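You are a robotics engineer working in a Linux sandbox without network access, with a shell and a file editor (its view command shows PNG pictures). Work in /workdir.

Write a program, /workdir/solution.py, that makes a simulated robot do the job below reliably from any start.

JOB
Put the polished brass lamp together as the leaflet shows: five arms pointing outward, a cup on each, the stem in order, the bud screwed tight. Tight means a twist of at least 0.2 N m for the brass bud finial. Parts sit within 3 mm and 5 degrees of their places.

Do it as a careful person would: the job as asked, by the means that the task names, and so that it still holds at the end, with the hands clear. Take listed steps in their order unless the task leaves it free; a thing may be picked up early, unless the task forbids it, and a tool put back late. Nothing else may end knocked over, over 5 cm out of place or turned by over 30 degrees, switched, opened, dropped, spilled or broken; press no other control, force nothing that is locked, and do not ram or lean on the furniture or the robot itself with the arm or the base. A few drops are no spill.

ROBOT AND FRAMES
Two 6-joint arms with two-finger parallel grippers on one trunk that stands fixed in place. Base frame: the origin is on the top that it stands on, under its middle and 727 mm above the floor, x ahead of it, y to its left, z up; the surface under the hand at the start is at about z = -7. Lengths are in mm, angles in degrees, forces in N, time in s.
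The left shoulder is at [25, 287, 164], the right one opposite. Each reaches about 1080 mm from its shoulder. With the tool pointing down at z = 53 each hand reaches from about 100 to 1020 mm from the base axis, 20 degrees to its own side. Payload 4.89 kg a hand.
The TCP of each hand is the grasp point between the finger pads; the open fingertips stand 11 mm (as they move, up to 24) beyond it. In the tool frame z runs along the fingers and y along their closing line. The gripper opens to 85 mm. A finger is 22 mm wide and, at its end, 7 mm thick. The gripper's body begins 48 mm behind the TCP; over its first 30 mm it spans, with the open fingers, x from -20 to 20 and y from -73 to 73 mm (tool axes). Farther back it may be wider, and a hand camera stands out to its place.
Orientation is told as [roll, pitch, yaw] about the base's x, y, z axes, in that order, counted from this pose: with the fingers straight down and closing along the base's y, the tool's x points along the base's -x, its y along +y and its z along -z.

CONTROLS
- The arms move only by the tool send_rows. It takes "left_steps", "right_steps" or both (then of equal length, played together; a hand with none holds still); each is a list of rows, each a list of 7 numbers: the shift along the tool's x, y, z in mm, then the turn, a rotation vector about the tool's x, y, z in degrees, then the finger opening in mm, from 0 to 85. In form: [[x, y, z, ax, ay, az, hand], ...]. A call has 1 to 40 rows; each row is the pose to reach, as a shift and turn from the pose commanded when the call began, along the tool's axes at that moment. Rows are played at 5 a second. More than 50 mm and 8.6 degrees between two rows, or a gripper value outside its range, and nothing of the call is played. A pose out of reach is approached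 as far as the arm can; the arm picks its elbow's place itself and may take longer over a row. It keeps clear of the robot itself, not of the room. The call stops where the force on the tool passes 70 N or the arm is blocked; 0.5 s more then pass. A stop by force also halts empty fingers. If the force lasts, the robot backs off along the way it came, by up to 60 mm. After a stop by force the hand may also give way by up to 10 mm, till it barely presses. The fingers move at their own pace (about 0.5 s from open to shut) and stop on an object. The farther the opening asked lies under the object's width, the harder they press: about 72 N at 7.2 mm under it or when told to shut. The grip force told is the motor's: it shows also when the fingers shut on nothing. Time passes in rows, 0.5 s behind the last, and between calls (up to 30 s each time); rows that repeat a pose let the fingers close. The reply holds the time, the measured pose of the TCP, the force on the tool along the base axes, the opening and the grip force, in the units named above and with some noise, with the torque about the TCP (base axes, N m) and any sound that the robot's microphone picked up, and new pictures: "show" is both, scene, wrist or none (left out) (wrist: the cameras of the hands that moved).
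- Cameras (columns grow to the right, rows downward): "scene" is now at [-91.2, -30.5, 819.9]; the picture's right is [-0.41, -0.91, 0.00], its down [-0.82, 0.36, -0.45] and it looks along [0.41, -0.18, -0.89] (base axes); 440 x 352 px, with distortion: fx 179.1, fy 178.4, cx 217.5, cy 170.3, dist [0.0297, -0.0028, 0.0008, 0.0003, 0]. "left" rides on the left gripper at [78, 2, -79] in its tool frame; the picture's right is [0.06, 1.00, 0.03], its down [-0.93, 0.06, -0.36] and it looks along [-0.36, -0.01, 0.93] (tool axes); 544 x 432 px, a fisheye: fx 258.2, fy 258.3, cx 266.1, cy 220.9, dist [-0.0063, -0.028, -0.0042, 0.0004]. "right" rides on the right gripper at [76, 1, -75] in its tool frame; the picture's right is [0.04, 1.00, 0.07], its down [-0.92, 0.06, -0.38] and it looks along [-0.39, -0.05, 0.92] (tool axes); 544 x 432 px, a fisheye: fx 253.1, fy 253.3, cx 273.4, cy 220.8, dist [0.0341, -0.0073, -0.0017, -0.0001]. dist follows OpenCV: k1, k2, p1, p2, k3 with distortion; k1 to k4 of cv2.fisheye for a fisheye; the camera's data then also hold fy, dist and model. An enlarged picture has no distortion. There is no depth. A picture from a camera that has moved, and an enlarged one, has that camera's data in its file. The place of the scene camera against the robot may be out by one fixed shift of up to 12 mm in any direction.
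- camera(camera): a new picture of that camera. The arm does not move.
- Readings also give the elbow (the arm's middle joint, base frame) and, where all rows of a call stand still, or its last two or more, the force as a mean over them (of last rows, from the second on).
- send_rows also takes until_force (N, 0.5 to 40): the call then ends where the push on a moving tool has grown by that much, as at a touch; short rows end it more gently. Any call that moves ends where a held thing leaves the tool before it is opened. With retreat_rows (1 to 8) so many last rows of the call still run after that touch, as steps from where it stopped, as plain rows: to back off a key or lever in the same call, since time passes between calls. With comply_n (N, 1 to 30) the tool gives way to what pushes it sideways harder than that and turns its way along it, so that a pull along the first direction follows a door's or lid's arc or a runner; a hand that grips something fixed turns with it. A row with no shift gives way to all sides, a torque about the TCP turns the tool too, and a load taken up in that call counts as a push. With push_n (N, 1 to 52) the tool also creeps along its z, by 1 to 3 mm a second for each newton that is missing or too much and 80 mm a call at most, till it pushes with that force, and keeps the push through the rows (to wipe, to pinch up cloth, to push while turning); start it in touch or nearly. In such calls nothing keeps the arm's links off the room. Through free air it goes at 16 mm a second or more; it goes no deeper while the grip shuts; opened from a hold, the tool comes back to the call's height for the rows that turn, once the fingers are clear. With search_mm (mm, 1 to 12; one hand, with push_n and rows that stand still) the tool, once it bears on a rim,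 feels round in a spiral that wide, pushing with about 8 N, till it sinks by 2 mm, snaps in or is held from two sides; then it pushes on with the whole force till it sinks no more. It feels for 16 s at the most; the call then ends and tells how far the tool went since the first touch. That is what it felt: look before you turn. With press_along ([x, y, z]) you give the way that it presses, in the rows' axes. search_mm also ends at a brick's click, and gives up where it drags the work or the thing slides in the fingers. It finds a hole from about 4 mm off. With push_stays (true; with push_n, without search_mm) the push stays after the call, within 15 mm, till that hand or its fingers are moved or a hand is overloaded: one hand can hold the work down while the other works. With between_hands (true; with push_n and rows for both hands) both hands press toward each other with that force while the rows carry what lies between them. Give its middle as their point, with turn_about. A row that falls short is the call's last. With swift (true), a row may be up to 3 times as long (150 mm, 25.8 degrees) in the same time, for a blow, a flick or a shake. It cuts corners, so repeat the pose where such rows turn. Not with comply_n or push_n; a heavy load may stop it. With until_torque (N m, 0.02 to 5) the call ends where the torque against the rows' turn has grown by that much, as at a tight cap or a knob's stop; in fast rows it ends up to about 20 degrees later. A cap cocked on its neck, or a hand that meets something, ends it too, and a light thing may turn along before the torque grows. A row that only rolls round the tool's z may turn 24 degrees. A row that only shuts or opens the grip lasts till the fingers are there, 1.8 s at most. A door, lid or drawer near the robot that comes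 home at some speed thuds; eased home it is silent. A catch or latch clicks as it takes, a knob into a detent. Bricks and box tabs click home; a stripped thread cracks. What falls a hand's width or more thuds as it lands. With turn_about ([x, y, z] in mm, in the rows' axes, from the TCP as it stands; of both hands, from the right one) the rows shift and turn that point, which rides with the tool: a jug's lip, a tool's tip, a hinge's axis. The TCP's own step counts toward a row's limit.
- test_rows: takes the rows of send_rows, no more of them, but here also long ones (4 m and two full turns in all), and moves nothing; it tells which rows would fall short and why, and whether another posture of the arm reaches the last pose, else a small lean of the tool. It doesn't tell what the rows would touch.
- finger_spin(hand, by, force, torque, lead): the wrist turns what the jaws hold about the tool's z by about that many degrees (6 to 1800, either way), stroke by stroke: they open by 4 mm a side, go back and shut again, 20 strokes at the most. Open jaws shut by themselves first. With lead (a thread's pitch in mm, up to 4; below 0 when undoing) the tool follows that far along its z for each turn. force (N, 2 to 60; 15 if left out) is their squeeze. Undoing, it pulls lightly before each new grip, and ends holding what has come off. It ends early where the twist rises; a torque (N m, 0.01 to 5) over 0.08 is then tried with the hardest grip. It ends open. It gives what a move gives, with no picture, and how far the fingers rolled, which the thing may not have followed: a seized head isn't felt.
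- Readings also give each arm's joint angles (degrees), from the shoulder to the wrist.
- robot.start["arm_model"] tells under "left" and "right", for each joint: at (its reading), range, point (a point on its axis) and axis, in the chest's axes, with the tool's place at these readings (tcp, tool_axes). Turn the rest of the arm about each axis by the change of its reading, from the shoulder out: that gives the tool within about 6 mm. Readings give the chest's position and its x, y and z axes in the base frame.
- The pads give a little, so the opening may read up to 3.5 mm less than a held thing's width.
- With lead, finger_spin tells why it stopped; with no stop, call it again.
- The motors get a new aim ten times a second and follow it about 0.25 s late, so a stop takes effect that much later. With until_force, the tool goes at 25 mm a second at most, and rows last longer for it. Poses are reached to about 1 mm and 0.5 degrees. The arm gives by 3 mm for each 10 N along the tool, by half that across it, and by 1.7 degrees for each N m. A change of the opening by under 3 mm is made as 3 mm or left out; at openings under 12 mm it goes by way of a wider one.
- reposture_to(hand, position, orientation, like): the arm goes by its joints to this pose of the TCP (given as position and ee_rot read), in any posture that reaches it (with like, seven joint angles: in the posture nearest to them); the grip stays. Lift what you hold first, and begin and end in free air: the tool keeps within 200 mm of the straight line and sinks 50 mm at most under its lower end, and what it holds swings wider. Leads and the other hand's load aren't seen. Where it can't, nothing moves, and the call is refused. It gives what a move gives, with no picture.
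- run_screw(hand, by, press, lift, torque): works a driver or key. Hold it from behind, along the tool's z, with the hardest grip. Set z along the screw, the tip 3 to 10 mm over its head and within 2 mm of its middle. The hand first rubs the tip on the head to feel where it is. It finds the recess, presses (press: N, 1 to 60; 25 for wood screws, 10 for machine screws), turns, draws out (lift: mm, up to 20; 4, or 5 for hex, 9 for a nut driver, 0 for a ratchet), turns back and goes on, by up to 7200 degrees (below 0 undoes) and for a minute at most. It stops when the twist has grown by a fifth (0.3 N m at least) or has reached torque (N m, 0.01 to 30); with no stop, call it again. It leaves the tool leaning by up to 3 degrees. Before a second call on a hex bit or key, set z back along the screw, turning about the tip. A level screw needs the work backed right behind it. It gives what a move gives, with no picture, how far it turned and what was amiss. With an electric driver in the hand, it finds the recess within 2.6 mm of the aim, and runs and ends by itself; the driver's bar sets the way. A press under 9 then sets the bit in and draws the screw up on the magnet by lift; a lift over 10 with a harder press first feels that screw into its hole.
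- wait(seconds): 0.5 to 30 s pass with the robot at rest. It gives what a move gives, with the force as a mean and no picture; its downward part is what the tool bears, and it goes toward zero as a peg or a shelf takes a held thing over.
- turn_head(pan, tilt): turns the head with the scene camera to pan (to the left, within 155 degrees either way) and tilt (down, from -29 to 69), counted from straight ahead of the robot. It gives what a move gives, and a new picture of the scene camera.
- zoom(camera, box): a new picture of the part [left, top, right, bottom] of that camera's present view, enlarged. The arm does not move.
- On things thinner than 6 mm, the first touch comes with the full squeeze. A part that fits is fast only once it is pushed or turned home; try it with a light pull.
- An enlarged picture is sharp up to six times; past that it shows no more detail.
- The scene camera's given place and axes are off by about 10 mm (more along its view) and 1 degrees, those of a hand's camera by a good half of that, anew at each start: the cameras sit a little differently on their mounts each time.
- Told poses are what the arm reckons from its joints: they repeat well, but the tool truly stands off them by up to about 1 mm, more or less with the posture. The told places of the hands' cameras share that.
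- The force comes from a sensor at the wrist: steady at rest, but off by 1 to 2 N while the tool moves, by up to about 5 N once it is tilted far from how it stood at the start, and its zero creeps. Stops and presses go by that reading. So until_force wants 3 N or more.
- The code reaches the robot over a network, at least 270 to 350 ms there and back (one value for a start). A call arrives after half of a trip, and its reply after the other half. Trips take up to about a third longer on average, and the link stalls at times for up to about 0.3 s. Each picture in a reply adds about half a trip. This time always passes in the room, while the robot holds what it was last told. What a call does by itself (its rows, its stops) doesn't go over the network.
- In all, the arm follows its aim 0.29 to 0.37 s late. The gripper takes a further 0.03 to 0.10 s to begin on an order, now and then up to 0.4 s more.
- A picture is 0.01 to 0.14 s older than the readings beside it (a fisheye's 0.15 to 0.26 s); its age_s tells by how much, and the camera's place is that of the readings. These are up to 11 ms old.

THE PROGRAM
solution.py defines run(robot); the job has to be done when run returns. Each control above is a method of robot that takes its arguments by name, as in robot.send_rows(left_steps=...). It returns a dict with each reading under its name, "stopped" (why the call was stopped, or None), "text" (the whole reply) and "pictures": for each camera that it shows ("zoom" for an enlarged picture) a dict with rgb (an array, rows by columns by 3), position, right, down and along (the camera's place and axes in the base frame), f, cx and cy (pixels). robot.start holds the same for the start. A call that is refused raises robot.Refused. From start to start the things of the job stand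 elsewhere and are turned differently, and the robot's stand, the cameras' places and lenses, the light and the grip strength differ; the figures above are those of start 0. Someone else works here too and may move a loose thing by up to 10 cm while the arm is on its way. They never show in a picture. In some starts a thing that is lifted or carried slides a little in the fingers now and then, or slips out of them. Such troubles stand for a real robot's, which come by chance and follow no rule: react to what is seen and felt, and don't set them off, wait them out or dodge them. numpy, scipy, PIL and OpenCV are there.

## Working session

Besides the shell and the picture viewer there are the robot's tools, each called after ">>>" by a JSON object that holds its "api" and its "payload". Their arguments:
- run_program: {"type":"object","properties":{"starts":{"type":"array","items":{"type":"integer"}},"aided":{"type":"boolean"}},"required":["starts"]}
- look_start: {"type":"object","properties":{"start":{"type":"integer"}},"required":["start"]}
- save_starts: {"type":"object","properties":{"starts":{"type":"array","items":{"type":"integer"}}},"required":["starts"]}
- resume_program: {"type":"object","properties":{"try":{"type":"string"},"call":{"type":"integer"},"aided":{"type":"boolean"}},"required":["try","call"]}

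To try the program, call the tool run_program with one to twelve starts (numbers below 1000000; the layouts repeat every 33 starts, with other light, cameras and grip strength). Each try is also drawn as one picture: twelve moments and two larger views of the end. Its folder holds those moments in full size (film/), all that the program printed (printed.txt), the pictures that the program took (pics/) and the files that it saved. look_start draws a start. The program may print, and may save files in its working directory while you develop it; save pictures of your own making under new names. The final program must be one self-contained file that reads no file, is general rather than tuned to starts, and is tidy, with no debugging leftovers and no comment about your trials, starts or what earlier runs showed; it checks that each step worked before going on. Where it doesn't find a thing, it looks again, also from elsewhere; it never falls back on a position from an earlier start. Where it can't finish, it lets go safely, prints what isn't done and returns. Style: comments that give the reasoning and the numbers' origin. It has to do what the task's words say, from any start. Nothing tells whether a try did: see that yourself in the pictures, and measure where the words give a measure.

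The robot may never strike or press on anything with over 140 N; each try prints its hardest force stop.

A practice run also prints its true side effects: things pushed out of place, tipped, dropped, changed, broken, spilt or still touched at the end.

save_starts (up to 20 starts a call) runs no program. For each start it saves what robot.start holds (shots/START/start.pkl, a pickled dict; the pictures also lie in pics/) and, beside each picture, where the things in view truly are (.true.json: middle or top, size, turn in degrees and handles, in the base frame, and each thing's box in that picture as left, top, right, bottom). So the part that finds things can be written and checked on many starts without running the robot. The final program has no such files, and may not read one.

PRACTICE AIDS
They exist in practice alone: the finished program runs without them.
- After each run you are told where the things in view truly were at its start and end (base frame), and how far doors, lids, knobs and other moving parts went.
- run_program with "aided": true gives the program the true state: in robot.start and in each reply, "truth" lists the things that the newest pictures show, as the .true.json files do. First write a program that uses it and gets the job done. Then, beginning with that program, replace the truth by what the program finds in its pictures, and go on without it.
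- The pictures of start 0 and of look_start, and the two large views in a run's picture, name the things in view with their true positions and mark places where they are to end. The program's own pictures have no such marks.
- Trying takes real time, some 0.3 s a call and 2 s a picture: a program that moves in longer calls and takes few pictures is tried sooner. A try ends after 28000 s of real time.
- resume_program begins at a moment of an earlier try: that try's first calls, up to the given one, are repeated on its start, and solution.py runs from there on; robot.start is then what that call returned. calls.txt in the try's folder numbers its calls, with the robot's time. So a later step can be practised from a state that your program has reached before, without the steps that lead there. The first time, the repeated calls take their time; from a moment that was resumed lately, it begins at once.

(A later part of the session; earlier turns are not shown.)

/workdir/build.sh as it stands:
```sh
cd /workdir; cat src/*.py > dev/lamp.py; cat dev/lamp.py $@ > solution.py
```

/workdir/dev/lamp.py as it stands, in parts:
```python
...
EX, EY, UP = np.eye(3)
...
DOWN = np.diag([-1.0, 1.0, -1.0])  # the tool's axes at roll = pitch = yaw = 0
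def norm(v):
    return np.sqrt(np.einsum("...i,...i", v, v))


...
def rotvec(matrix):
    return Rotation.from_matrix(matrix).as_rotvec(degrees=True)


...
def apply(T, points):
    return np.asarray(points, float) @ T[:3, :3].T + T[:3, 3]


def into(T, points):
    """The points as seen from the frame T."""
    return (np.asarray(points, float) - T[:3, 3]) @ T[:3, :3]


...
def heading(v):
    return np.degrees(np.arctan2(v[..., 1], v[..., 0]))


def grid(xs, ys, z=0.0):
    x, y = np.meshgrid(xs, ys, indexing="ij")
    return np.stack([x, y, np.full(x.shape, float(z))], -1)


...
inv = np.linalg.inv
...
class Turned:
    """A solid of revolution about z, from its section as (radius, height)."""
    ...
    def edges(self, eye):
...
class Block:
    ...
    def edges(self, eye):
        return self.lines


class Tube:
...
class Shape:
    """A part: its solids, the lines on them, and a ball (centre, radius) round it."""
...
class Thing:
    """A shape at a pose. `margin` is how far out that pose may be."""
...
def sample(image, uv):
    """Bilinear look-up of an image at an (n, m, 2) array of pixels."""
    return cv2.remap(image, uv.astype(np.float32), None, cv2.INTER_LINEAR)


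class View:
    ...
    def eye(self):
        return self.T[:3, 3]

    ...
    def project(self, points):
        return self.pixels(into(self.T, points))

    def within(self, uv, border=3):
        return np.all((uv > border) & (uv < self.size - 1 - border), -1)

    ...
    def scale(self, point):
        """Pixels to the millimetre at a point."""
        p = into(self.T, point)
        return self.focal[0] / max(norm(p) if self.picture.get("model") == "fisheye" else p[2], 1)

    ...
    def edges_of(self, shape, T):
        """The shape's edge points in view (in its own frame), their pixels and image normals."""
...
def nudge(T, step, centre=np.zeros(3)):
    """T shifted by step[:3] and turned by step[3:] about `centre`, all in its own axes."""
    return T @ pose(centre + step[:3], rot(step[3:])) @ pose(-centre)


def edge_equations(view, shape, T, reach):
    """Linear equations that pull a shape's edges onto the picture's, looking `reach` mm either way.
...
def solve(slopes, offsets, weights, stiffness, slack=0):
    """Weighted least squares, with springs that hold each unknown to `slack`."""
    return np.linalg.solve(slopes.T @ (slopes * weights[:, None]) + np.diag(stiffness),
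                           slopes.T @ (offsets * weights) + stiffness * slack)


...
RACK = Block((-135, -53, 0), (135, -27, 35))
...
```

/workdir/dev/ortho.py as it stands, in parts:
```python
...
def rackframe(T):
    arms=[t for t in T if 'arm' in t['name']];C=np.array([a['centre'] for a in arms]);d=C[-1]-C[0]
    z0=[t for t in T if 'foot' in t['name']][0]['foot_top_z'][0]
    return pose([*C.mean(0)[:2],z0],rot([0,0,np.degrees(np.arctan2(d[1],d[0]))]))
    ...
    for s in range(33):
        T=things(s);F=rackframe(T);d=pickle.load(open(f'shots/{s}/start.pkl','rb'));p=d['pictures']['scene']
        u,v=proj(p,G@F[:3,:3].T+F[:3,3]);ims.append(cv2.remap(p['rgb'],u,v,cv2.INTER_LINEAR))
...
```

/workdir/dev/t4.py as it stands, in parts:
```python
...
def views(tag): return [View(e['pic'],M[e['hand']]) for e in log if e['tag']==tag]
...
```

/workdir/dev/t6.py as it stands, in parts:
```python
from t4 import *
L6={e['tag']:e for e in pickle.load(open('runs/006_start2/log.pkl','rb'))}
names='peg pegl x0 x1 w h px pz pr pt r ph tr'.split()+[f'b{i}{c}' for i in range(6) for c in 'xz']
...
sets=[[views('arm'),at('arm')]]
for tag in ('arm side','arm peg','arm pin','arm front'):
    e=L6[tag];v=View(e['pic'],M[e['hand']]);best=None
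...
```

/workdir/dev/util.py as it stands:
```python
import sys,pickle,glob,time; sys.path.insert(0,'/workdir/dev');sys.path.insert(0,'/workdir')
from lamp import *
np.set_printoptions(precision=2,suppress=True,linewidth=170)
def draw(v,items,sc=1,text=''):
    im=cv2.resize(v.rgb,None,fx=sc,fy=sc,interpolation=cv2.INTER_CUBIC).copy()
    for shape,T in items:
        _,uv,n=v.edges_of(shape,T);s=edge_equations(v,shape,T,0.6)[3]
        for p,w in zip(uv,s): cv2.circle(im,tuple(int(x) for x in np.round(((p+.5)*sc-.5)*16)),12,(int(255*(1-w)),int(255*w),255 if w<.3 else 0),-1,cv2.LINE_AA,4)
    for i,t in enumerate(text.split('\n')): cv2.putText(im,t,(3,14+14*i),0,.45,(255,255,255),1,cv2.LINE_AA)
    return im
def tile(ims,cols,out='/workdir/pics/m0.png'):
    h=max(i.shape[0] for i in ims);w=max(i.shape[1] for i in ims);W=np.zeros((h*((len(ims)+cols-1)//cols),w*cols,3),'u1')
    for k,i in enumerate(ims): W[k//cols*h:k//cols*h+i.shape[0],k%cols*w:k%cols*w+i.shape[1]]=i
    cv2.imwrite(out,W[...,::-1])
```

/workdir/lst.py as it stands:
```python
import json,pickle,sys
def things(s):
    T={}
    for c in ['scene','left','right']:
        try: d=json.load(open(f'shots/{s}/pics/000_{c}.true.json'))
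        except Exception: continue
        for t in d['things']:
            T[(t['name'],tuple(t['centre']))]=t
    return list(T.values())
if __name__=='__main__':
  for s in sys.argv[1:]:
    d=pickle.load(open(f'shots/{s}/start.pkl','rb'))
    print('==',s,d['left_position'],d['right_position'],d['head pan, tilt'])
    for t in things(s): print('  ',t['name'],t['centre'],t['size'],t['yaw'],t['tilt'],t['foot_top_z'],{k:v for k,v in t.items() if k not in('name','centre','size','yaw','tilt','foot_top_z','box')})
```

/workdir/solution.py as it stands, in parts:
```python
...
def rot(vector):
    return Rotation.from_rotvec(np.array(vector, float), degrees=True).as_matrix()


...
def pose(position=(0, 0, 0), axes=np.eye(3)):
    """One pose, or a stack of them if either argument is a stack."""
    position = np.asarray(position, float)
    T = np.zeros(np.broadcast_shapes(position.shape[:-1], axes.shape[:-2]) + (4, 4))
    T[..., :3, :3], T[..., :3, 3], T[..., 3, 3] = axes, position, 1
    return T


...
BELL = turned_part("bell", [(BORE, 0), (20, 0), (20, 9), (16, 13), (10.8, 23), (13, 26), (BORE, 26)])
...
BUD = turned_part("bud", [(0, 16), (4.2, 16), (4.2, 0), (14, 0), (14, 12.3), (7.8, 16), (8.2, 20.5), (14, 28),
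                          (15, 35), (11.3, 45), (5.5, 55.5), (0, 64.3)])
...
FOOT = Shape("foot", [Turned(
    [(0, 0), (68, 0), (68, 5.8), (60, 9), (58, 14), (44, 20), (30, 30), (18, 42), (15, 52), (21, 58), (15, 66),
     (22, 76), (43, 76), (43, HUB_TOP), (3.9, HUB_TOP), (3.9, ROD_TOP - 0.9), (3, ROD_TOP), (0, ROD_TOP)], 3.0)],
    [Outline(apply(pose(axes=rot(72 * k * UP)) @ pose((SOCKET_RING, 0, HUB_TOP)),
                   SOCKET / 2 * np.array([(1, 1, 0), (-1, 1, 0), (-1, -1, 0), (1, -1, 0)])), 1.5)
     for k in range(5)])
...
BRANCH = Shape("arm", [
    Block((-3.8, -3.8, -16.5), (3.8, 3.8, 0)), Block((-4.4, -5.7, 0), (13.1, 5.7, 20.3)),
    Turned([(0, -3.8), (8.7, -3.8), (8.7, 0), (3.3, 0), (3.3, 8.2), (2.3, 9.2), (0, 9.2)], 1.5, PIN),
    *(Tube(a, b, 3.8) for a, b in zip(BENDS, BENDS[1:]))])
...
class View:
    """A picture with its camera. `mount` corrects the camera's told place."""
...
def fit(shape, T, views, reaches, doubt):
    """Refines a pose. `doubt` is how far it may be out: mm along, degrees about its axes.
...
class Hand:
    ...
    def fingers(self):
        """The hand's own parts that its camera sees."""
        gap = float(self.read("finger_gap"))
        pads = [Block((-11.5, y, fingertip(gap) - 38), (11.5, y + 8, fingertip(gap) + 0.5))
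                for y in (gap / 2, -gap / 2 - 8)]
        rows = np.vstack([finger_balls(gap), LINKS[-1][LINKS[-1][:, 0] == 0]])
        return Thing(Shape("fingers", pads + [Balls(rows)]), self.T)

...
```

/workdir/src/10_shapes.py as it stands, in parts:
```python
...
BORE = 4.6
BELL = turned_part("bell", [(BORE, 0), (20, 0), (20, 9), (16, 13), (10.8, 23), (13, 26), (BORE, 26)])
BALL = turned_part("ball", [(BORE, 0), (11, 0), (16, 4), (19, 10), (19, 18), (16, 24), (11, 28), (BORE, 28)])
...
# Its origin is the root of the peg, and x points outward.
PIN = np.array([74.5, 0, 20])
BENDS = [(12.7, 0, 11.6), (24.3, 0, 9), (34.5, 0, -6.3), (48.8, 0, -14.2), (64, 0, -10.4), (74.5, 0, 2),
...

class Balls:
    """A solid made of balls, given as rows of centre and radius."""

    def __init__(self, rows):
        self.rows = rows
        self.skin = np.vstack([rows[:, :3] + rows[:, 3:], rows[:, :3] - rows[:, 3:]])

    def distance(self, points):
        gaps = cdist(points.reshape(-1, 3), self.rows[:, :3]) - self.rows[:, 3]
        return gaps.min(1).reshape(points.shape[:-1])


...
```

```bash
cd /workdir && sed -E 's/\["(left|right) joints allow[^"]*",? ?/[/; s/.stops so far[^'"'"']*'"'"',? ?//; s/; the commanded pose.*(got|one)//; s/stopped in row ([0-9]+) \((left|right) hand\): the force on the tool changed by as much as was asked/TOUCH\1/; s/ M \[[^]]*\]//; s/\| None \[\]//; s/ +/ /g' runs/011_start2/printed.txt | grep -v -E '^ (down|open|above|lifted)' | cut -c1-330 | head -120
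```

```text
cal right 4 [324.86 -5.51 8.14] [ -2.35 -0.53 -13.21] [-0.13 0.13 -0.22] 0.8541370145335336
cal left 4 [325.23 -5.52 8.38] [-3.54 1.19 6.24] [-0.35 -0.16 -0.33] 0.8588018642947585
PLAN arm right pitch -22 cost 158 197 [ 0. 0. 75.] [ 0. 0. 45.]
 pre [-0.26 0.41 0.57 -0.96 0.12 0.06] 0.59
 grip t 61.3 [193. 193.7 71.8] [ 0.2 -26.1 -87.4] F [-1. -0.9 1.6] gap 12.0 94.8 
 in hand [-0.35 0.46 0.85 -0.39 -0.63 -0.29] 203 0.62
 target [-0.44 0. -0.11 -0. -0. 0.01] 294 0.86
 err [-0.08 0.13 -0.5 0.18 -0.04 -0.14]
 enter h=16.0 t 79.2 [319.5 -43. 151.2] [ 0. -21.9 81.8] F [ 1.4 4.4 -1.9] gap 12.0 94.6 | TOUCH5 []
 search h=0.8 t 85.2 [319.3 -42.3 136.2] [ 0. -21. 81.8] F [ 0.3 -0.9 0.2] gap 12.0 94.9 | stopped in row 2 (right hand): it sank and bears again, or is held from two sides ['the right tool went since the first touch: [-0.6, 1.0, 0.2]']
 found at [-0.18 1.63 0.9 -0.52 -0.03 0.03]
 placed [-0.23 1.12 -0.8 -1.01 0.64 -0.21] 0.42
PLAN arm right pitch -22 cost 141 174 [ 0. 0. 75.] [ 0. 0. 45.]
 pre [-0.34 0.67 0.57 -0.96 0.11 0.01] 0.62
 grip t 102.4 [249.1 196.5 72.3] [ -0.3 -25.9 -87.9] F [-0.4 -1. 1.7] gap 12.0 94.7 
 in hand [-0.8 0.27 0.33 -0.37 -0.76 0.7 ] 204 0.59
 target [ 0.13 -0.13 0.09 -0. 0. 0.12] 266 0.8
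 err [-0.2 -0.43 0.52 -0.08 0.06 -0.03]
 enter h=16.4 t 120.3 [359.1 -22.8 151.7] [ -0.6 -21.4 154.4] F [-1.8 1.3 -1.2] gap 12.0 94.5 | TOUCH5 []
 search h=1.4 t 128.4 [358.2 -22.9 136.8] [ -1.4 -20.5 154.1] F [1.7 0.7 0.5] gap 12.0 94.8 | stopped in row 2 (right hand): it sank and bears again, or is held from two sides ['the right tool went since the first touch: [-1.2, -0.2, 0.4]']
 found at [-1.8 0.17 1.52 0.21 -0.85 -0.58]
 seat h=1.5 t 129.8 [358.6 -22.9 136.8] [ -1.4 -20.8 154.1] F [0.3 0.4 1. ] gap 12.0 94.5 | TOUCH1 []
 placed [-0.58 0.51 -0.82 -0.1 -2.09 -0.31] 0.41
PLAN arm left pitch -22 cost 121 195 [ 0. 0. 75.] [ 0. 0. 45.]
 pre [-0.09 0.52 0.47 -1.01 0.09 -0.07] 0.63
 grip t 146.2 [304.9 198.5 71.4] [ 0.1 -26. -87.7] F [ 0.3 -0.6 0.3] gap 12.0 94.5 
 in hand [-0.64 0.06 -0.05 -0.21 -0.99 -0.07] 204 0.57
 target [ 0.48 -0.21 0.13 -0. 0. 0.17] 251 0.76
 err [ 0.02 0.21 0.34 -0.1 0.18 0.07]
 enter h=17.1 t 162.3 [351.6 22.1 151.4] [ 0. -21.4 -133.9] F [-0.4 -1.5 -0.8] gap 12.0 94.2 | TOUCH5 []
 search h=1.3 t 178.3 [347.5 29.5 135.7] [ 0.3 -20.8 -130.3] F [ 1.7 -4.2 10.6] gap 12.0 94.9 | None ['the left tool went since the first touch: [-4.0, 7.7, 0.1]']
 found at [-4.68 7.41 1.34 0. -0.3 3.67]
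 seat h=1.4 t 179.6 [347.7 29.6 135.7] [ 0.4 -21.1 -130.9] F [ 2.9 -2. 1.1] gap 12.0 94.2 | TOUCH1 []
 placed [-3.73 7.36 -0.81 3.12 1.8 4.15] 0.41
PLAN arm left pitch -22 cost 73 201 [ 0. 0. 75.] [ 0. 0. 45.]
 pre [-0.05 0.87 0.25 -0.73 0.05 -0.11] 0.64
 grip t 191.4 [361.2 201. 71.8] [ -0.3 -25.8 -87.6] F [ 0.3 -1.2 0.3] gap 12.0 94.4 
 in hand [-0.65 -0.12 0.59 0.27 -0.86 -0.25] 204 0.64
 target [-0.96 5.66 0.08 -0. 0. 3.91] 244 0.49
 err [-0.11 0.26 0.02 0.27 0.35 0.16]
 enter h=16.5 t 202.2 [303.5 32.6 152.1] [ 0.1 -21.2 -57.9] F [ 0.4 -0.3 -1.6] gap 12.0 94.8 | TOUCH5 []
 search h=0.4 t 222.0 [302.7 36. 135.9] [ 0.7 -21.6 -59.3] F [2. 6.8 7.9] gap 12.0 95.1 | None ['the left tool went since the first touch: [-0.9, 3.6, 0.0]']
 found at [-1.21 3.06 0.32 -0.07 -0.63 -1.09]
 placed [-3.85 7.97 1.03 0.98 -1.42 2.79] 0.3
PLAN arm left pitch -22 cost 49 188 [ 0. 0. 75.] [ 0. 0. 45.]
 pre [ 0.48 0.82 0.58 -1.09 0.14 0.09] 0.66
 grip t 235.7 [417.6 203.1 72.3] [ -0.1 -26.1 -87.4] F [ 0.7 -0.1 0.3] gap 12.0 94.5 
 in hand [-0.32 0. 0.43 -0.47 -0.3 0.16] 198 0.59
 target [ 0.26 1.36 -0.01 0. -0. -0.1 ] 220 0.03
 err [-0.33 0.1 0.74 0.1 0.05 -0.32]
 enter h=17.6 t 251.2 [287.1 -7.9 153.3] [ -0.3 -21.7 14. ] F [-0.4 0.2 0.3] gap 12.0 94.6 | TOUCH4 []
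 search h=0.5 t 257.8 [285.6 -5.2 136.1] [ 0.2 -22.2 14.1] F [-0.3 -0.5 0.9] gap 12.0 94.8 | stopped in row 2 (left hand): it sank and bears again, or is held from two sides ['the left tool went since the first touch: [-1.4, 2.9, -17.0]']
 found at [-1.53 2.6 0.44 0.67 -0.32 0.07]
 placed [-1.37 4.1 -0.12 0.55 -0.3 -1. ] 0.46
PLAN bell right pitch 20 cost 68 61 [ 0. 0. 90.] [ 0. 0. 90.]
 pre [ 0.4 -0.04 0.1 0. -0. 0. ] 0.91
 grip t 282.8 [356.9 142.5 33.3] [ 0.1 20. 67.1] F [-0.3 -0.5 3.2] gap 39.6 93.9 
 in hand [ 0.01 -0.26 -0.34 -0.07 -0.14 -0.03] 151 0.81
 err [ 0.39 -0.15 0.37 0.22 -0.19 -0.13]
 enter h=-0.1 t 297.7 [ 252.2 -229.7 33.3] [-0.1 20.3 15.3] F [ 0. -0.1 0.8] gap 39.6 94.4 | TOUCH4 []
 placed [-0.58 -0.4 -0. 0.06 -0.04 0.27] 0.91
PLAN bell right pitch -38 cost 48 74 [ 0. 0. 90.] [ 0. 0. 180.]
 pre [-0.08 0.39 -0.15 -0. -0. 0. ] 0.89
 grip t 315.2 [ 249.2 -223.7 34.3] [ 0. -38.1 -90.3] F [ 0.4 -0.8 1.4] gap 40.0 93.4 
 in hand [ 0.17 -0.22 -0.07 -0.03 0.07 0.02] 161 0.8
 target [-1.96 2.36 -0.07 0. -0. -1.65] 329 0.75
 err [ 0.21 -0.07 0.28 -0.12 0.33 0.1 ]
 enter h=138.7 t 332.9 [324.5 -2. 293.1] [ -0.4 -38.5 114.5] F [ 1.1 1.1 -1. ] gap 40.0 94.3 
 seat h=133.5 t 334.4 [324.7 -1.9 287.9] [ -0.4 -38.4 114.4] F [ 1.9 0.4 -1.7] gap 40.0 94.1 | TOUCH3 []
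 placed [ -1.96 2.63 134.95 -1.07 -1.24 -1.54] 0.08
PLAN ball left pitch -38 cost 36 51 [ 0. 0. 90.] [ 0. 0. 180.]
 pre [ 0.25 -0.63 -0.05 -0. 0. -0. ] 0.88
 grip t 354.1 [202.1 91.6 35.5] [ -0.1 -38. 56.1] F [-1.1 0.2 0.2] gap 37.6 94.4 
 in hand [-0.6 0.54 -0.51 0.08 0.04 -0.06] 82 0.88
 err [-0.22 0.11 -0.05 -0.05 0. 0.02]
 enter h=134.9 t 372.9 [319.4 -2.7 294.2] [ 0. -38. 57.4] F [-1. -0.7 -1.3] gap 37.6 93.6 
 seat h=0.1 t 379.9 [318.9 -2.7 159.4] [ 0. -38. 57.4] F [-1. -0.5 0.7] gap 37.6 93.8 | TOUCH28 []
 placed [-0.16 -0.28 -0.35 -0.26 -0.07 0.02] 0.82
PLAN column left pitch -20 cost 80 36 [ 0. 0. 90.] [ 0. 0. 150.]
 pre [ 0.91 -0.52 0.15 -0. 0. -0. ] 0.83
 grip t 394.8 [ 315.1 -261.9 71.3] [ 0.2 -19.9 41.1] F [-1.4 0.2 0.7] gap 30.0 95.0 
 in hand [ 0.66 0.17 -0.33 -0.06 0.27 0.02] 227 0.85
 err [ 0.28 -0.13 0.06 -0.18 0. 0.12]
 enter h=106.5 t 406.3 [322.3 0.7 330. ] [ 0.1 -20. 78.6] F [-1. -0.7 -1.4] gap 30.0 94.5 
 seat h=-0.4 t 411.7 [321.7 0.3 223.1] [ 0.2 -20.5 78.5] F [-0.4 0.8 3.8] gap 30.0 94.2 
 placed [-0.49 0.15 -0.14 -0.09 -0.08 0.05] 0.82
PLAN bowl left pitch 0 cost 64 33 [ 0. 0. 90.] [ 0. 0. 90.]
 pre [ 0.19 0.02 0.43 -0. 0. 0. ] 0.8
 grip t 426.4 [ 420.1 -350. 49.7] [-0.1 0. 66.7] F [ 0.4 -0.3 0.1] gap 19.6 94.6 
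 in hand [-0.2 -0.14 0. -0.17 0.25 -0. ] 186 0.76
 err [-0.03 0.04 0.15 -0.26 0.25 -0.25]
 enter h=55.0 t 438.4 [323.3 3.4 308.7] [-0.4 -0.5 93.3] F [-0.1 0.3 -1.6] gap 19.6 94.1 
 seat h=-0.2 t 441.8 [322.5 2.9 253.6] [-0.1 0. 92.9] F [ 0.5 -0.2 3. ] gap 19.6 94.2 
 placed [-0.47 -0.53 0.08 -0.24 0.06 -0.15] 0.75
PLAN collar left pitch 15 cost 171 25 [-22.28 -6.81 86.93] [ 0. 0. 60.]
 pre [ 0.48 -0.19 0.06 -0. 0. 0. ] 0.91
 grip t 462.1 [194.8 0.2 34.3] [ 0. 14.7 -162.8] F [-0.8 0. 0.7] gap 31.6 94.6 
 in hand [ 0.09 -0.13 -0.26 -0.04 -0.12 -0.01] 97 0.82
 err [-0.34 0.02 0.06 -0.22 0.31 0.35]
 enter h=20.4 t 478.9 [325. 5.1 292.8] [-0.3 14.8 42.3] F [ 0.3 -0.6 -0.1] gap 31.6 94.1 
 seat h=-0.0 t 480.9 [324.9 6. 272.4] [-0.3 14.8 42.3] F [-0.3 -0.1 4.3] gap 31.6 94.5 
 placed [ 0.05 0.48 -0.3 -0.34 0.03 -0.17] 0.88
PLAN bud left pitch -45 cost 77 86 [ 0. 0. 90.] [ 0. 0. 90.]
 pre [ 0.36 -0.45 -1.32 -2.17 0.01 -0.67] 0.82
 grip t 497.1 [131.4 -82. 26.8] [ 0.1 42.5 -90.7] F [-1.2 -0.9 0.1] gap 29.6 94.0 
 in hand [ 0.07 -0.51 0.44 -0.1 -0.2 0.1 ] 136 0.77
 err [-0.3 -0.17 -0.3 -0.04 -0.14 -0.06]
 enter h=0.2 t 511.5 [ 262.2 -228.9 51.1] [ 0. -45.1 -174. ] F [-1. -1.5 0.8] gap 29.6 94.8 | TOUCH3 []
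 placed [ 0.38 -0.31 -0.84 -0.05 -0.71 -0.06] 0.85
PLAN bud right pitch 0 cost 113 48 [ 0. 0. 90.] [ 0. 0. 45.]
 pre [-0.17 0.42 0.08 0. 0. -0. ] 0.83
 grip t 529.2 [ 249.6 -229.8 38.5] [-0.2 0. 15. ] F [-0.2 0.2 0. ] gap 28.8 95.1 | stopped in row 1 (right hand): the force on the tool passed its limit at 70 N (the readings are from after the stop) []
 in hand [ 0.34 0.41 -0.34 -0.04 0.37 -0. ] 133 0.76
 err [ 0.2 0.05 -0.32 -0.14 0.23 0.25]
 enter h=6.8 t 543.4 [322.4 3.7 299.7] [-0.2 -0.1 39.3] F [ 0.8 0.7 -2. ] gap 28.8 94.6 | TOUCH6 []
 seat h=6.8 t 544.8 [322.4 3.7 299.7] [-0.2 -0.1 39.3] F [ 0.4 1.2 -1.7] gap 28.8 95.1 | TOUCH2 []
spin t 613.1 [322.6 4.5 296.2] [ 0.5 0.6 -110.4] F [0.3 0.3 0. ] gap 42.4 0.1 | None ['fingers rolled: 1050.0', 'strokes: 7']
spin t 682.5 [322.5 4.2 294.1] [ 0.5 0.6 -110. ] F [-0.1 0.4 -0.3] gap 42.4 0.1 | None ['fingers rolled: 900.0', 'strokes: 6']
spin t 719.1 [322.4 3.9 293.8] [-0.8 -0.1 72.9] F [-0.2 0.3 -0.5] gap 42.4 0.1 | the twist at the wrist rose to the torque asked for ['fingers rolled: 224.0', 'strokes: 4']
 placed [-0.14 0.18 -0.72 0.11 -0.06 33.55] 0.77
```

View /workdir/runs/011_start2/film.png

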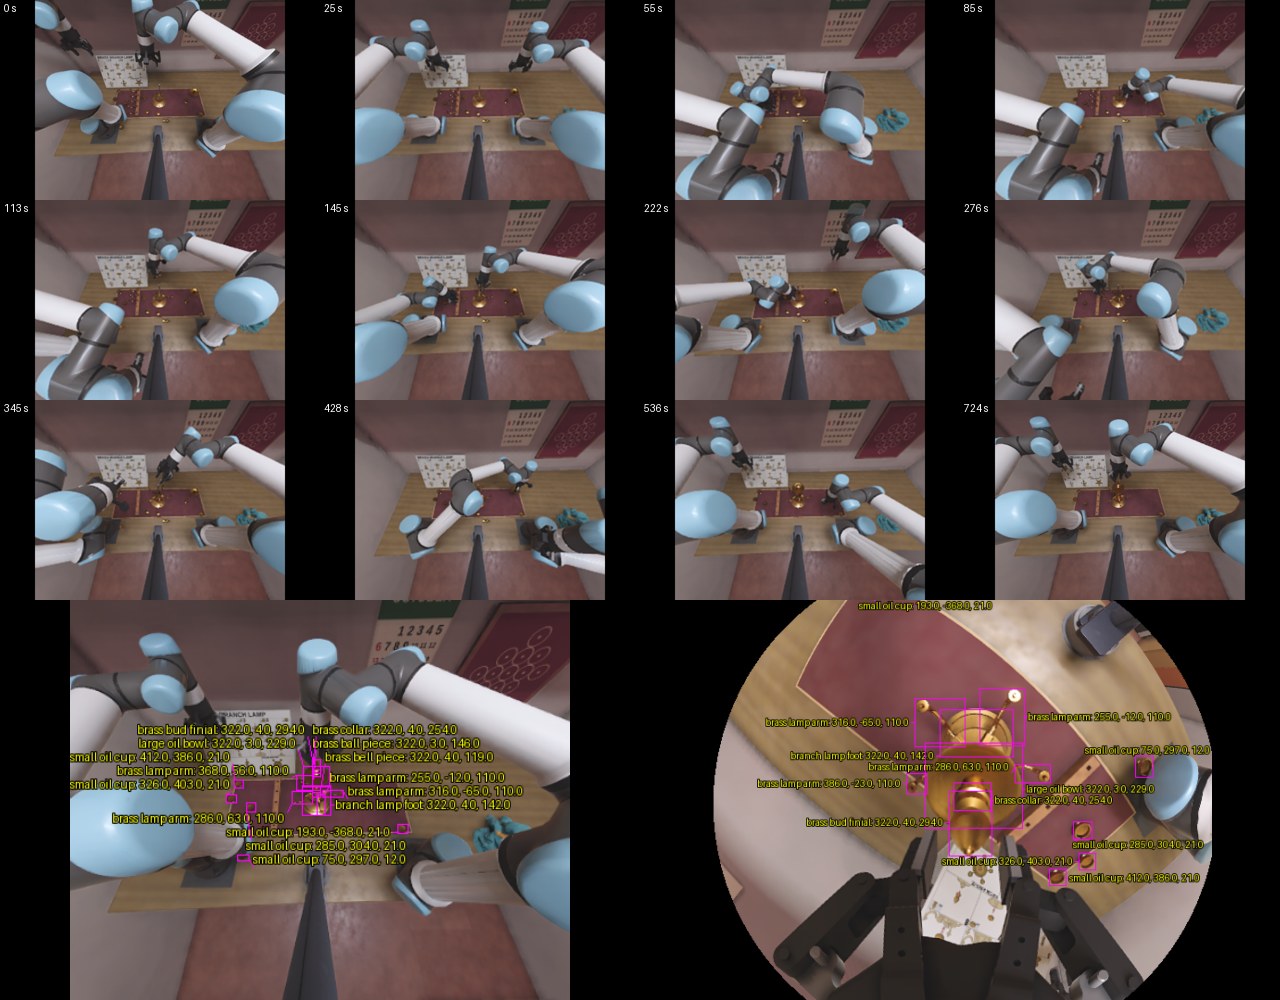

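```bash
cd /workdir && ls -la --time-style=full-iso runs/011_start2/{solution.py,printed.txt} | cut -c30-80 && cat > dev/t8.py <<'E'
from util import *
log=pickle.load(open('runs/011_start2/log.pkl','rb'))
M={'right':pose([-2.35,-.53,-13.21],rot([-.13,.13,-.22])),'left':pose([-3.54,1.19,6.24],rot([-.35,-.16,-.33]))}
class H(Hand):
    def __init__(s,e): s.e=e
    T=property(lambda s:s.e['T'])
    def read(s,n): return s.e['gap']
def view(e): return View(e['pic'],M[e['hand']],[H(e).fingers()])
if __name__=='__main__':
  ims=[]
  for tag,k,sh in (('pre arm',2,BRANCH),('held arm',2,BRANCH),('target foot',2,FOOT),('above',2,None),('placed arm',1,BRANCH),('held bell',1,BELL),('above',6,None),('held bud',1,BUD)):
    e=[e for e in log if e['tag']==tag][k];v=view(e)
    if sh: T,s=fit(sh,e['at'],[v],(2,1.5,1,1,.7,.5,.5),[1,1,1,3,3,3]);ims.append(draw(v,[(sh,T)],text=tag))
    else: ims.append(v.rgb)
  tile(ims,4)
E
python3 dev/t8.py
```

```text
8 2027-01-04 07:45:33.942021374 +0000 runs/011_star
3 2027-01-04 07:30:21.749744079 +0000 runs/011_star
```

View /workdir/pics/m0.png

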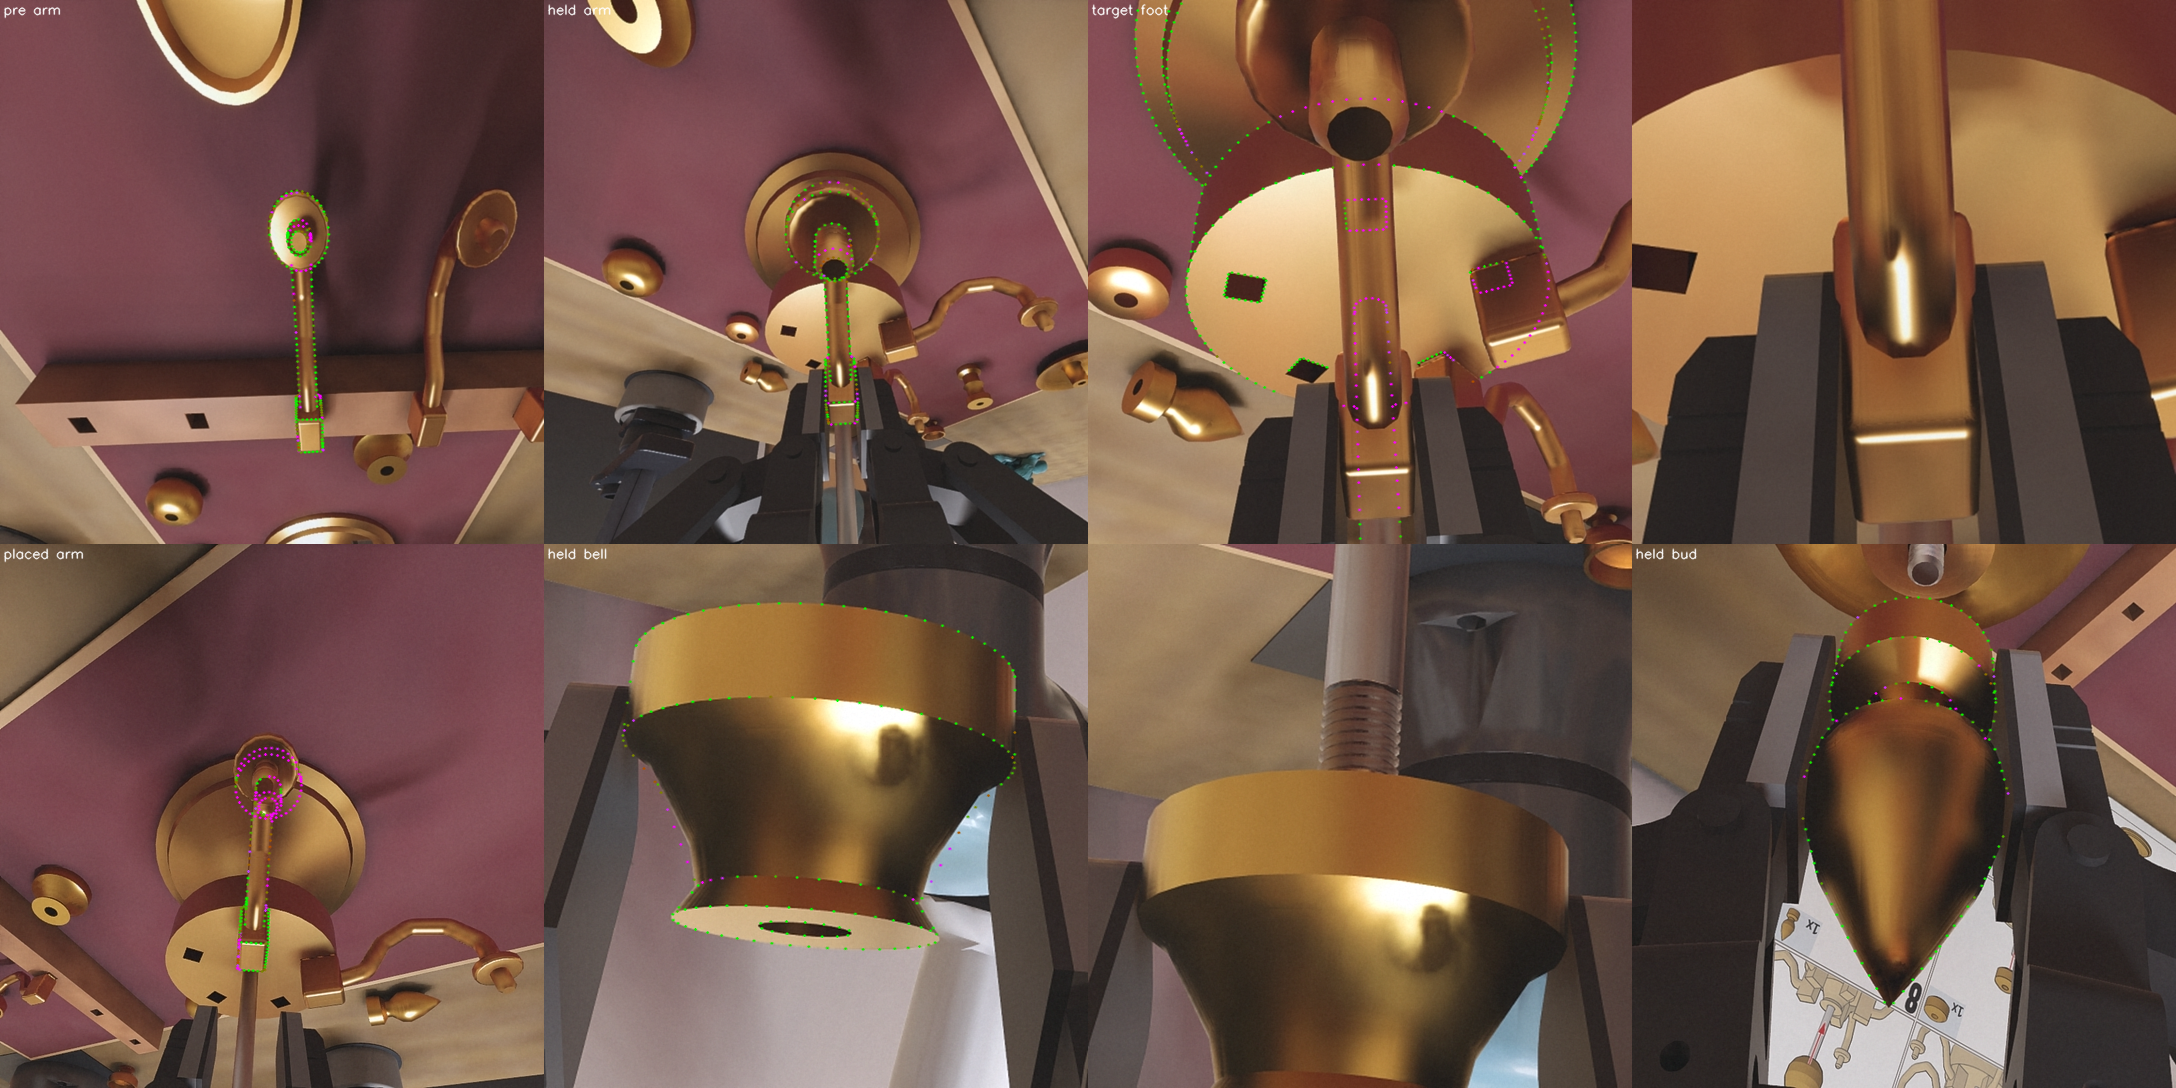

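```bash
cd /workdir && cat > dev/t9.py <<'E'
from t8 import *
import t4
from lst import things
from ortho import rackframe
F=rackframe(things(2));F[2,3]=8.3;rack=Thing(Shape('r',[RACK]),F,.6)
L6={e['tag']:e for e in pickle.load(open('runs/006_start2/log.pkl','rb'))}
names='peg pegl x0 x1 w h px pz pr pt r ph tr ch'.split()+[f'b{i}{c}' for i in range(6) for c in 'xz']
p=np.array([3.8,16.5,-4.4,13.1,5.7,20.3,74.5,20,8.8,3.8,3.3,9.2,3.8,1, 12.7,11.6,24.3,9,34.5,-6.3,48.8,-14.2,64,-10.4,74.5,2])
def mk(p):
    peg,pl,x0,x1,w,h,px,pz,pr,pt,r,ph,tr,ch=p[:14];B=[(x,0,z) for x,z in p[14:].reshape(-1,2)]+[(px,0,pz-4)]
    return Shape('arm',[Block((-peg,-peg,-pl),(peg,peg,0)),Block((x0,-w,0),(x1,w,h)),Turned([(0,-pt),(pr-.8,-pt),(pr-.23,.23-pt),(pr,.8-pt),(pr,-.8),(pr-.23,-.23),(pr-.8,0),(r+.8,0),(r+.23,.23),(r,.8),(r,ph-1.4*ch),(r-ch,ph),(0,ph)],1.5,(px,0,pz)),*(Tube(a,b,tr) for a,b in zip(B,B[1:]))])
V=t4.views('arm')
for v in V: v.blockers=[rack]
sets=[[V,F@pose((-112,-40,35.6),rot(90*UP)@rot(4*EY)),'multi']]
for tag in ('arm side','arm peg','arm pin'):
    e=L6[tag];v=View(e['pic'],M[e['hand']],[H(dict(T=e['TR'],gap=12)).fingers()])
    if tag=='arm side':
        T=max((fit(mk(p),e['TR']@pose((3.2,0,28.3),DOWN@rot(y*UP)@rot(4*EY)),[v],(4,3,2,2,1),[5,.1,5,1,3,1]) for y in (0,180)),key=lambda x:x[1].sum())[0];sets.append([[v],T,'side'])
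    else: sets[-1][0].append(v)
for e in log:
    if e['tag'] in('held arm','pre arm'):
        v=view(e);v.blockers.append(rack);sets.append([[v],e['at'],e['tag'],e])
for S in sets: S[1],_=fit(mk(p),S[1],S[0],(2,1.5,1),[1,1,1,2,2,2])
n=len(p);p0=p.copy()
for reach in (1,1,.7,.7,.5,.5,.5,.5):
    sh=mk(p);alt=[mk(p+1e-4*d) for d in np.eye(n)];A=[];O=[];W=[]
    for k,S in enumerate(sets):
        for v in S[0]:
            a,_,o,s=edge_equations(v,sh,S[1],reach);_,uv,nr=v.edges_of(sh,S[1]);J=np.zeros((len(o),n+6*len(sets)));J[:,n+6*k:n+6*k+6]=a
            loc=v.edges_of(sh,S[1])[0]
            for i,s2 in enumerate(alt):
                l2=s2.edges(into(S[1],v.eye))[0];j=cdist(loc,l2).argmin(1);d=(l2[j]-loc)/1e-4;d[norm(d)>5]=0;J[:,i]=np.sum(d*a[:,:3],1)
            A.append(J);O.append(o);W.append(s*min(v.scale(apply(S[1],sh.centre))/5,1.5)**2)
    st=np.r_[np.full(n,3.),np.concatenate([[.3,.3 if S[2]!='side' else 1e3,.3,.3,.3,.3] for S in sets])]
    x=solve(np.vstack(A),np.concatenate(O),np.concatenate(W)/reach**2,st);p+=x[:n]
    for k,S in enumerate(sets): S[1]=nudge(S[1],x[n+6*k:n+6*k+6],sh.centre)
print(dict(zip(names,p.round(2).tolist())))
for S in sets:
    s=np.concatenate([edge_equations(v,mk(p),S[1],.5)[3] for v in S[0]]).mean()
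    if S[2]=='held arm':
        T0=S[3]['at']@inv(old)@new;print('held',into(T0,apply(S[1],(0,0,-16))),rotvec((inv(T0)@S[1])[:3,:3]),s.round(2))
    elif S[2]!='side':
        if S[2]=='pre arm': old=fit(BRANCH,S[3]['at'],S[0],(3,2,1.5,1,1,.7,.5),[2,2,.3,2,2,2])[0];new=S[1]
        print(S[2],into(F,S[1][:3,3]),into(F,apply(S[1],(0,0,-16))),rotvec((inv(F@pose(axes=rot(90*UP)))@S[1])[:3,:3]),s.round(2))
E
python3 dev/t9.py
```

```text
left [325.36  -5.62   8.51] -98.01079894166546 [-3.73  1.22  6.17] [-0.39 -0.1  -0.44] 0.8496571415452848
right [324.69  -5.35   8.15] -98.0969027032312 [ -2.27  -0.68 -13.05] [-0.18  0.13 -0.21] 0.8396111848632485
{'peg': 4.01, 'pegl': 16.98, 'x0': -4.48, 'x1': 12.84, 'w': 5.46, 'h': 20.69, 'px': 74.35, 'pz': 19.55, 'pr': 8.79, 'pt': 4.15, 'r': 3.36, 'ph': 8.91, 'tr': 3.86, 'ch': 1.2, 'b0x': 12.66, 'b0z': 11.43, 'b1x': 24.11, 'b1z': 8.43, 'b2x': 34.47, 'b2z': -6.72, 'b3x': 48.19, 'b3z': -14.45, 'b4x': 63.68, 'b4z': -10.84, 'b5x': 74.38, 'b5z': 2.25}
multi [-111.96  -39.99   35.54] [-111.93  -41.07   19.57] [-0.12  3.88  0.12] 0.7
pre arm [-112.14  -41.17   33.83] [-112.31  -42.48   17.89] [0.61 4.69 0.25] 0.74
held [  1.95  -0.68 -14.59] [-1.09 -1.06  0.09] 0.69
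pre arm [-56.18 -40.89  33.9 ] [-56.31 -42.2   17.95] [0.47 4.69 0.13] 0.77
held [  1.42  -0.42 -14.28] [-0.23 -0.9  -0.21] 0.69
pre arm [ -0.01 -40.06  34.5 ] [ -0.09 -41.24  18.55] [ 0.29  4.2  -0.01] 0.7
held [ -0.64  -0.04 -15.09] [-0.73  0.4  -0.3 ] 0.69
pre arm [ 56.01 -39.76  34.1 ] [ 55.97 -40.84  18.13] [ 0.14  3.87 -0.1 ] 0.71
held [  0.13   0.19 -15.15] [ 0.29 -0.05  0.21] 0.69
pre arm [112.37 -39.51  34.75] [112.4  -40.59  18.79] [-0.09  3.86 -0.08] 0.71
held [  0.46  -0.56 -15.45] [-0.49 -0.37  0.34] 0.66
```

```bash
cd /workdir && python3 - <<'E'
s=open('src/10_shapes.py').read()
a=s.index('PIN = np.array');b=s.index('\n\nclass Balls')
s=s[:a]+'''PEG, PIN, PIN_LENGTH = 17.0, np.array([74.4, 0, 19.6]), 8.9
BENDS = [(12.7, 0, 11.4), (24.1, 0, 8.4), (34.5, 0, -6.7), (48.2, 0, -14.5), (63.7, 0, -10.8), (74.4, 0, 2.3),
         (74.4, 0, 15.6)]
BRANCH = Shape("arm", [
    Block((-4, -4, -PEG), (4, 4, 0)), Block((-4.5, -5.5, 0), (12.9, 5.5, 20.7)),
    Turned([(0, -4.2), (8, -4.2), (8.55, -3.95), (8.8, -3.4), (8.8, -0.8), (8.55, -0.25), (8, 0), (4.2, 0),
            (3.6, 0.25), (3.4, 0.8), (3.4, 7.2), (2.2, PIN_LENGTH), (0, PIN_LENGTH)], 1.5, PIN),
    *(Tube(a, b, 3.85) for a, b in zip(BENDS, BENDS[1:]))])
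'''+s[b:]
s=s.replace("(16, 13), (10.8, 23), (13, 26)","(15.5, 13), (10.8, 22.5), (13, 26)")
open('src/10_shapes.py','w').write(s)
E
sh build.sh; cat > dev/t10.py <<'E'
from util import *
from lst import things
from ortho import rackframe
ims=[];C=[]
for s in range(40):
    F=rackframe(things(s));d=pickle.load(open(f'shots/{s}/start.pkl','rb'));v=View(d['pictures']['scene'])
    G=apply(F,grid(np.arange(420,-420,-4),np.arange(400,-850,-4)));im=sample(v.rgb,v.project(G));cv2.putText(im,str(s),(2,14),0,.5,(0,255,0));ims.append(im)
    for c in d['pictures']:
        v=View(d['pictures'][c]);uv=v.project(apply(F,grid(np.arange(-130,130,5),np.arange(-620,160,5))));ch=sample(v.channels,uv)[v.within(uv)];ch=ch[ch[:,1]>np.percentile(ch[:,1],50)] if len(ch)>2000 else ch[:0]
        if len(ch): C.append(np.median(ch,0))
    print(F[:2,3].round(),round(heading(F[:,0])),end=' ')
print();print(np.percentile(C,[0,5,50,95,100],axis=0))
tile(ims,7)
E
python3 dev/t10.py
```

```text
[301.  69.] -1 [307. 237.] 8 [304. 227.] 2 [270. 115.] 7 [298. 142.] 4 [269. 179.] 8 [419. 738.] -14 [363.  98.] -6 [305. 114.] 12 [368. 184.] -4 [302. 151.] 2 [552. 602.] -30 [378. 147.] -8 [366. 301.] -8 [331.  77.] 8 [323.  80.] -2 [280. 110.] 12 [293. 155.] 3 [330. 155.] -3 [316. 128.] 8 [330. 191.] -2 [271. 188.] 6 [218. 144.] 12 [349. 307.] -8 [328. 117.] 4 [281. 129.] 11 [272. 132.] 14 [331. 174.] 5 [324. 234.] 1 [337. 242.] 1 [293.  82.] 6 [302. 129.] 11 [268. 136.] 11 [301.  69.] -1 [307. 237.] 8 [304. 227.] 2 [270. 116.] 7 [298. 142.] 4 [269. 180.] 8 [419. 738.] -14 
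[[ 4.23  0.37 -0.18]
 [ 4.32  0.53 -0.15]
 [ 4.59  0.7  -0.02]
 [ 4.77  0.84  0.11]
 [ 4.88  0.93  0.21]]
```

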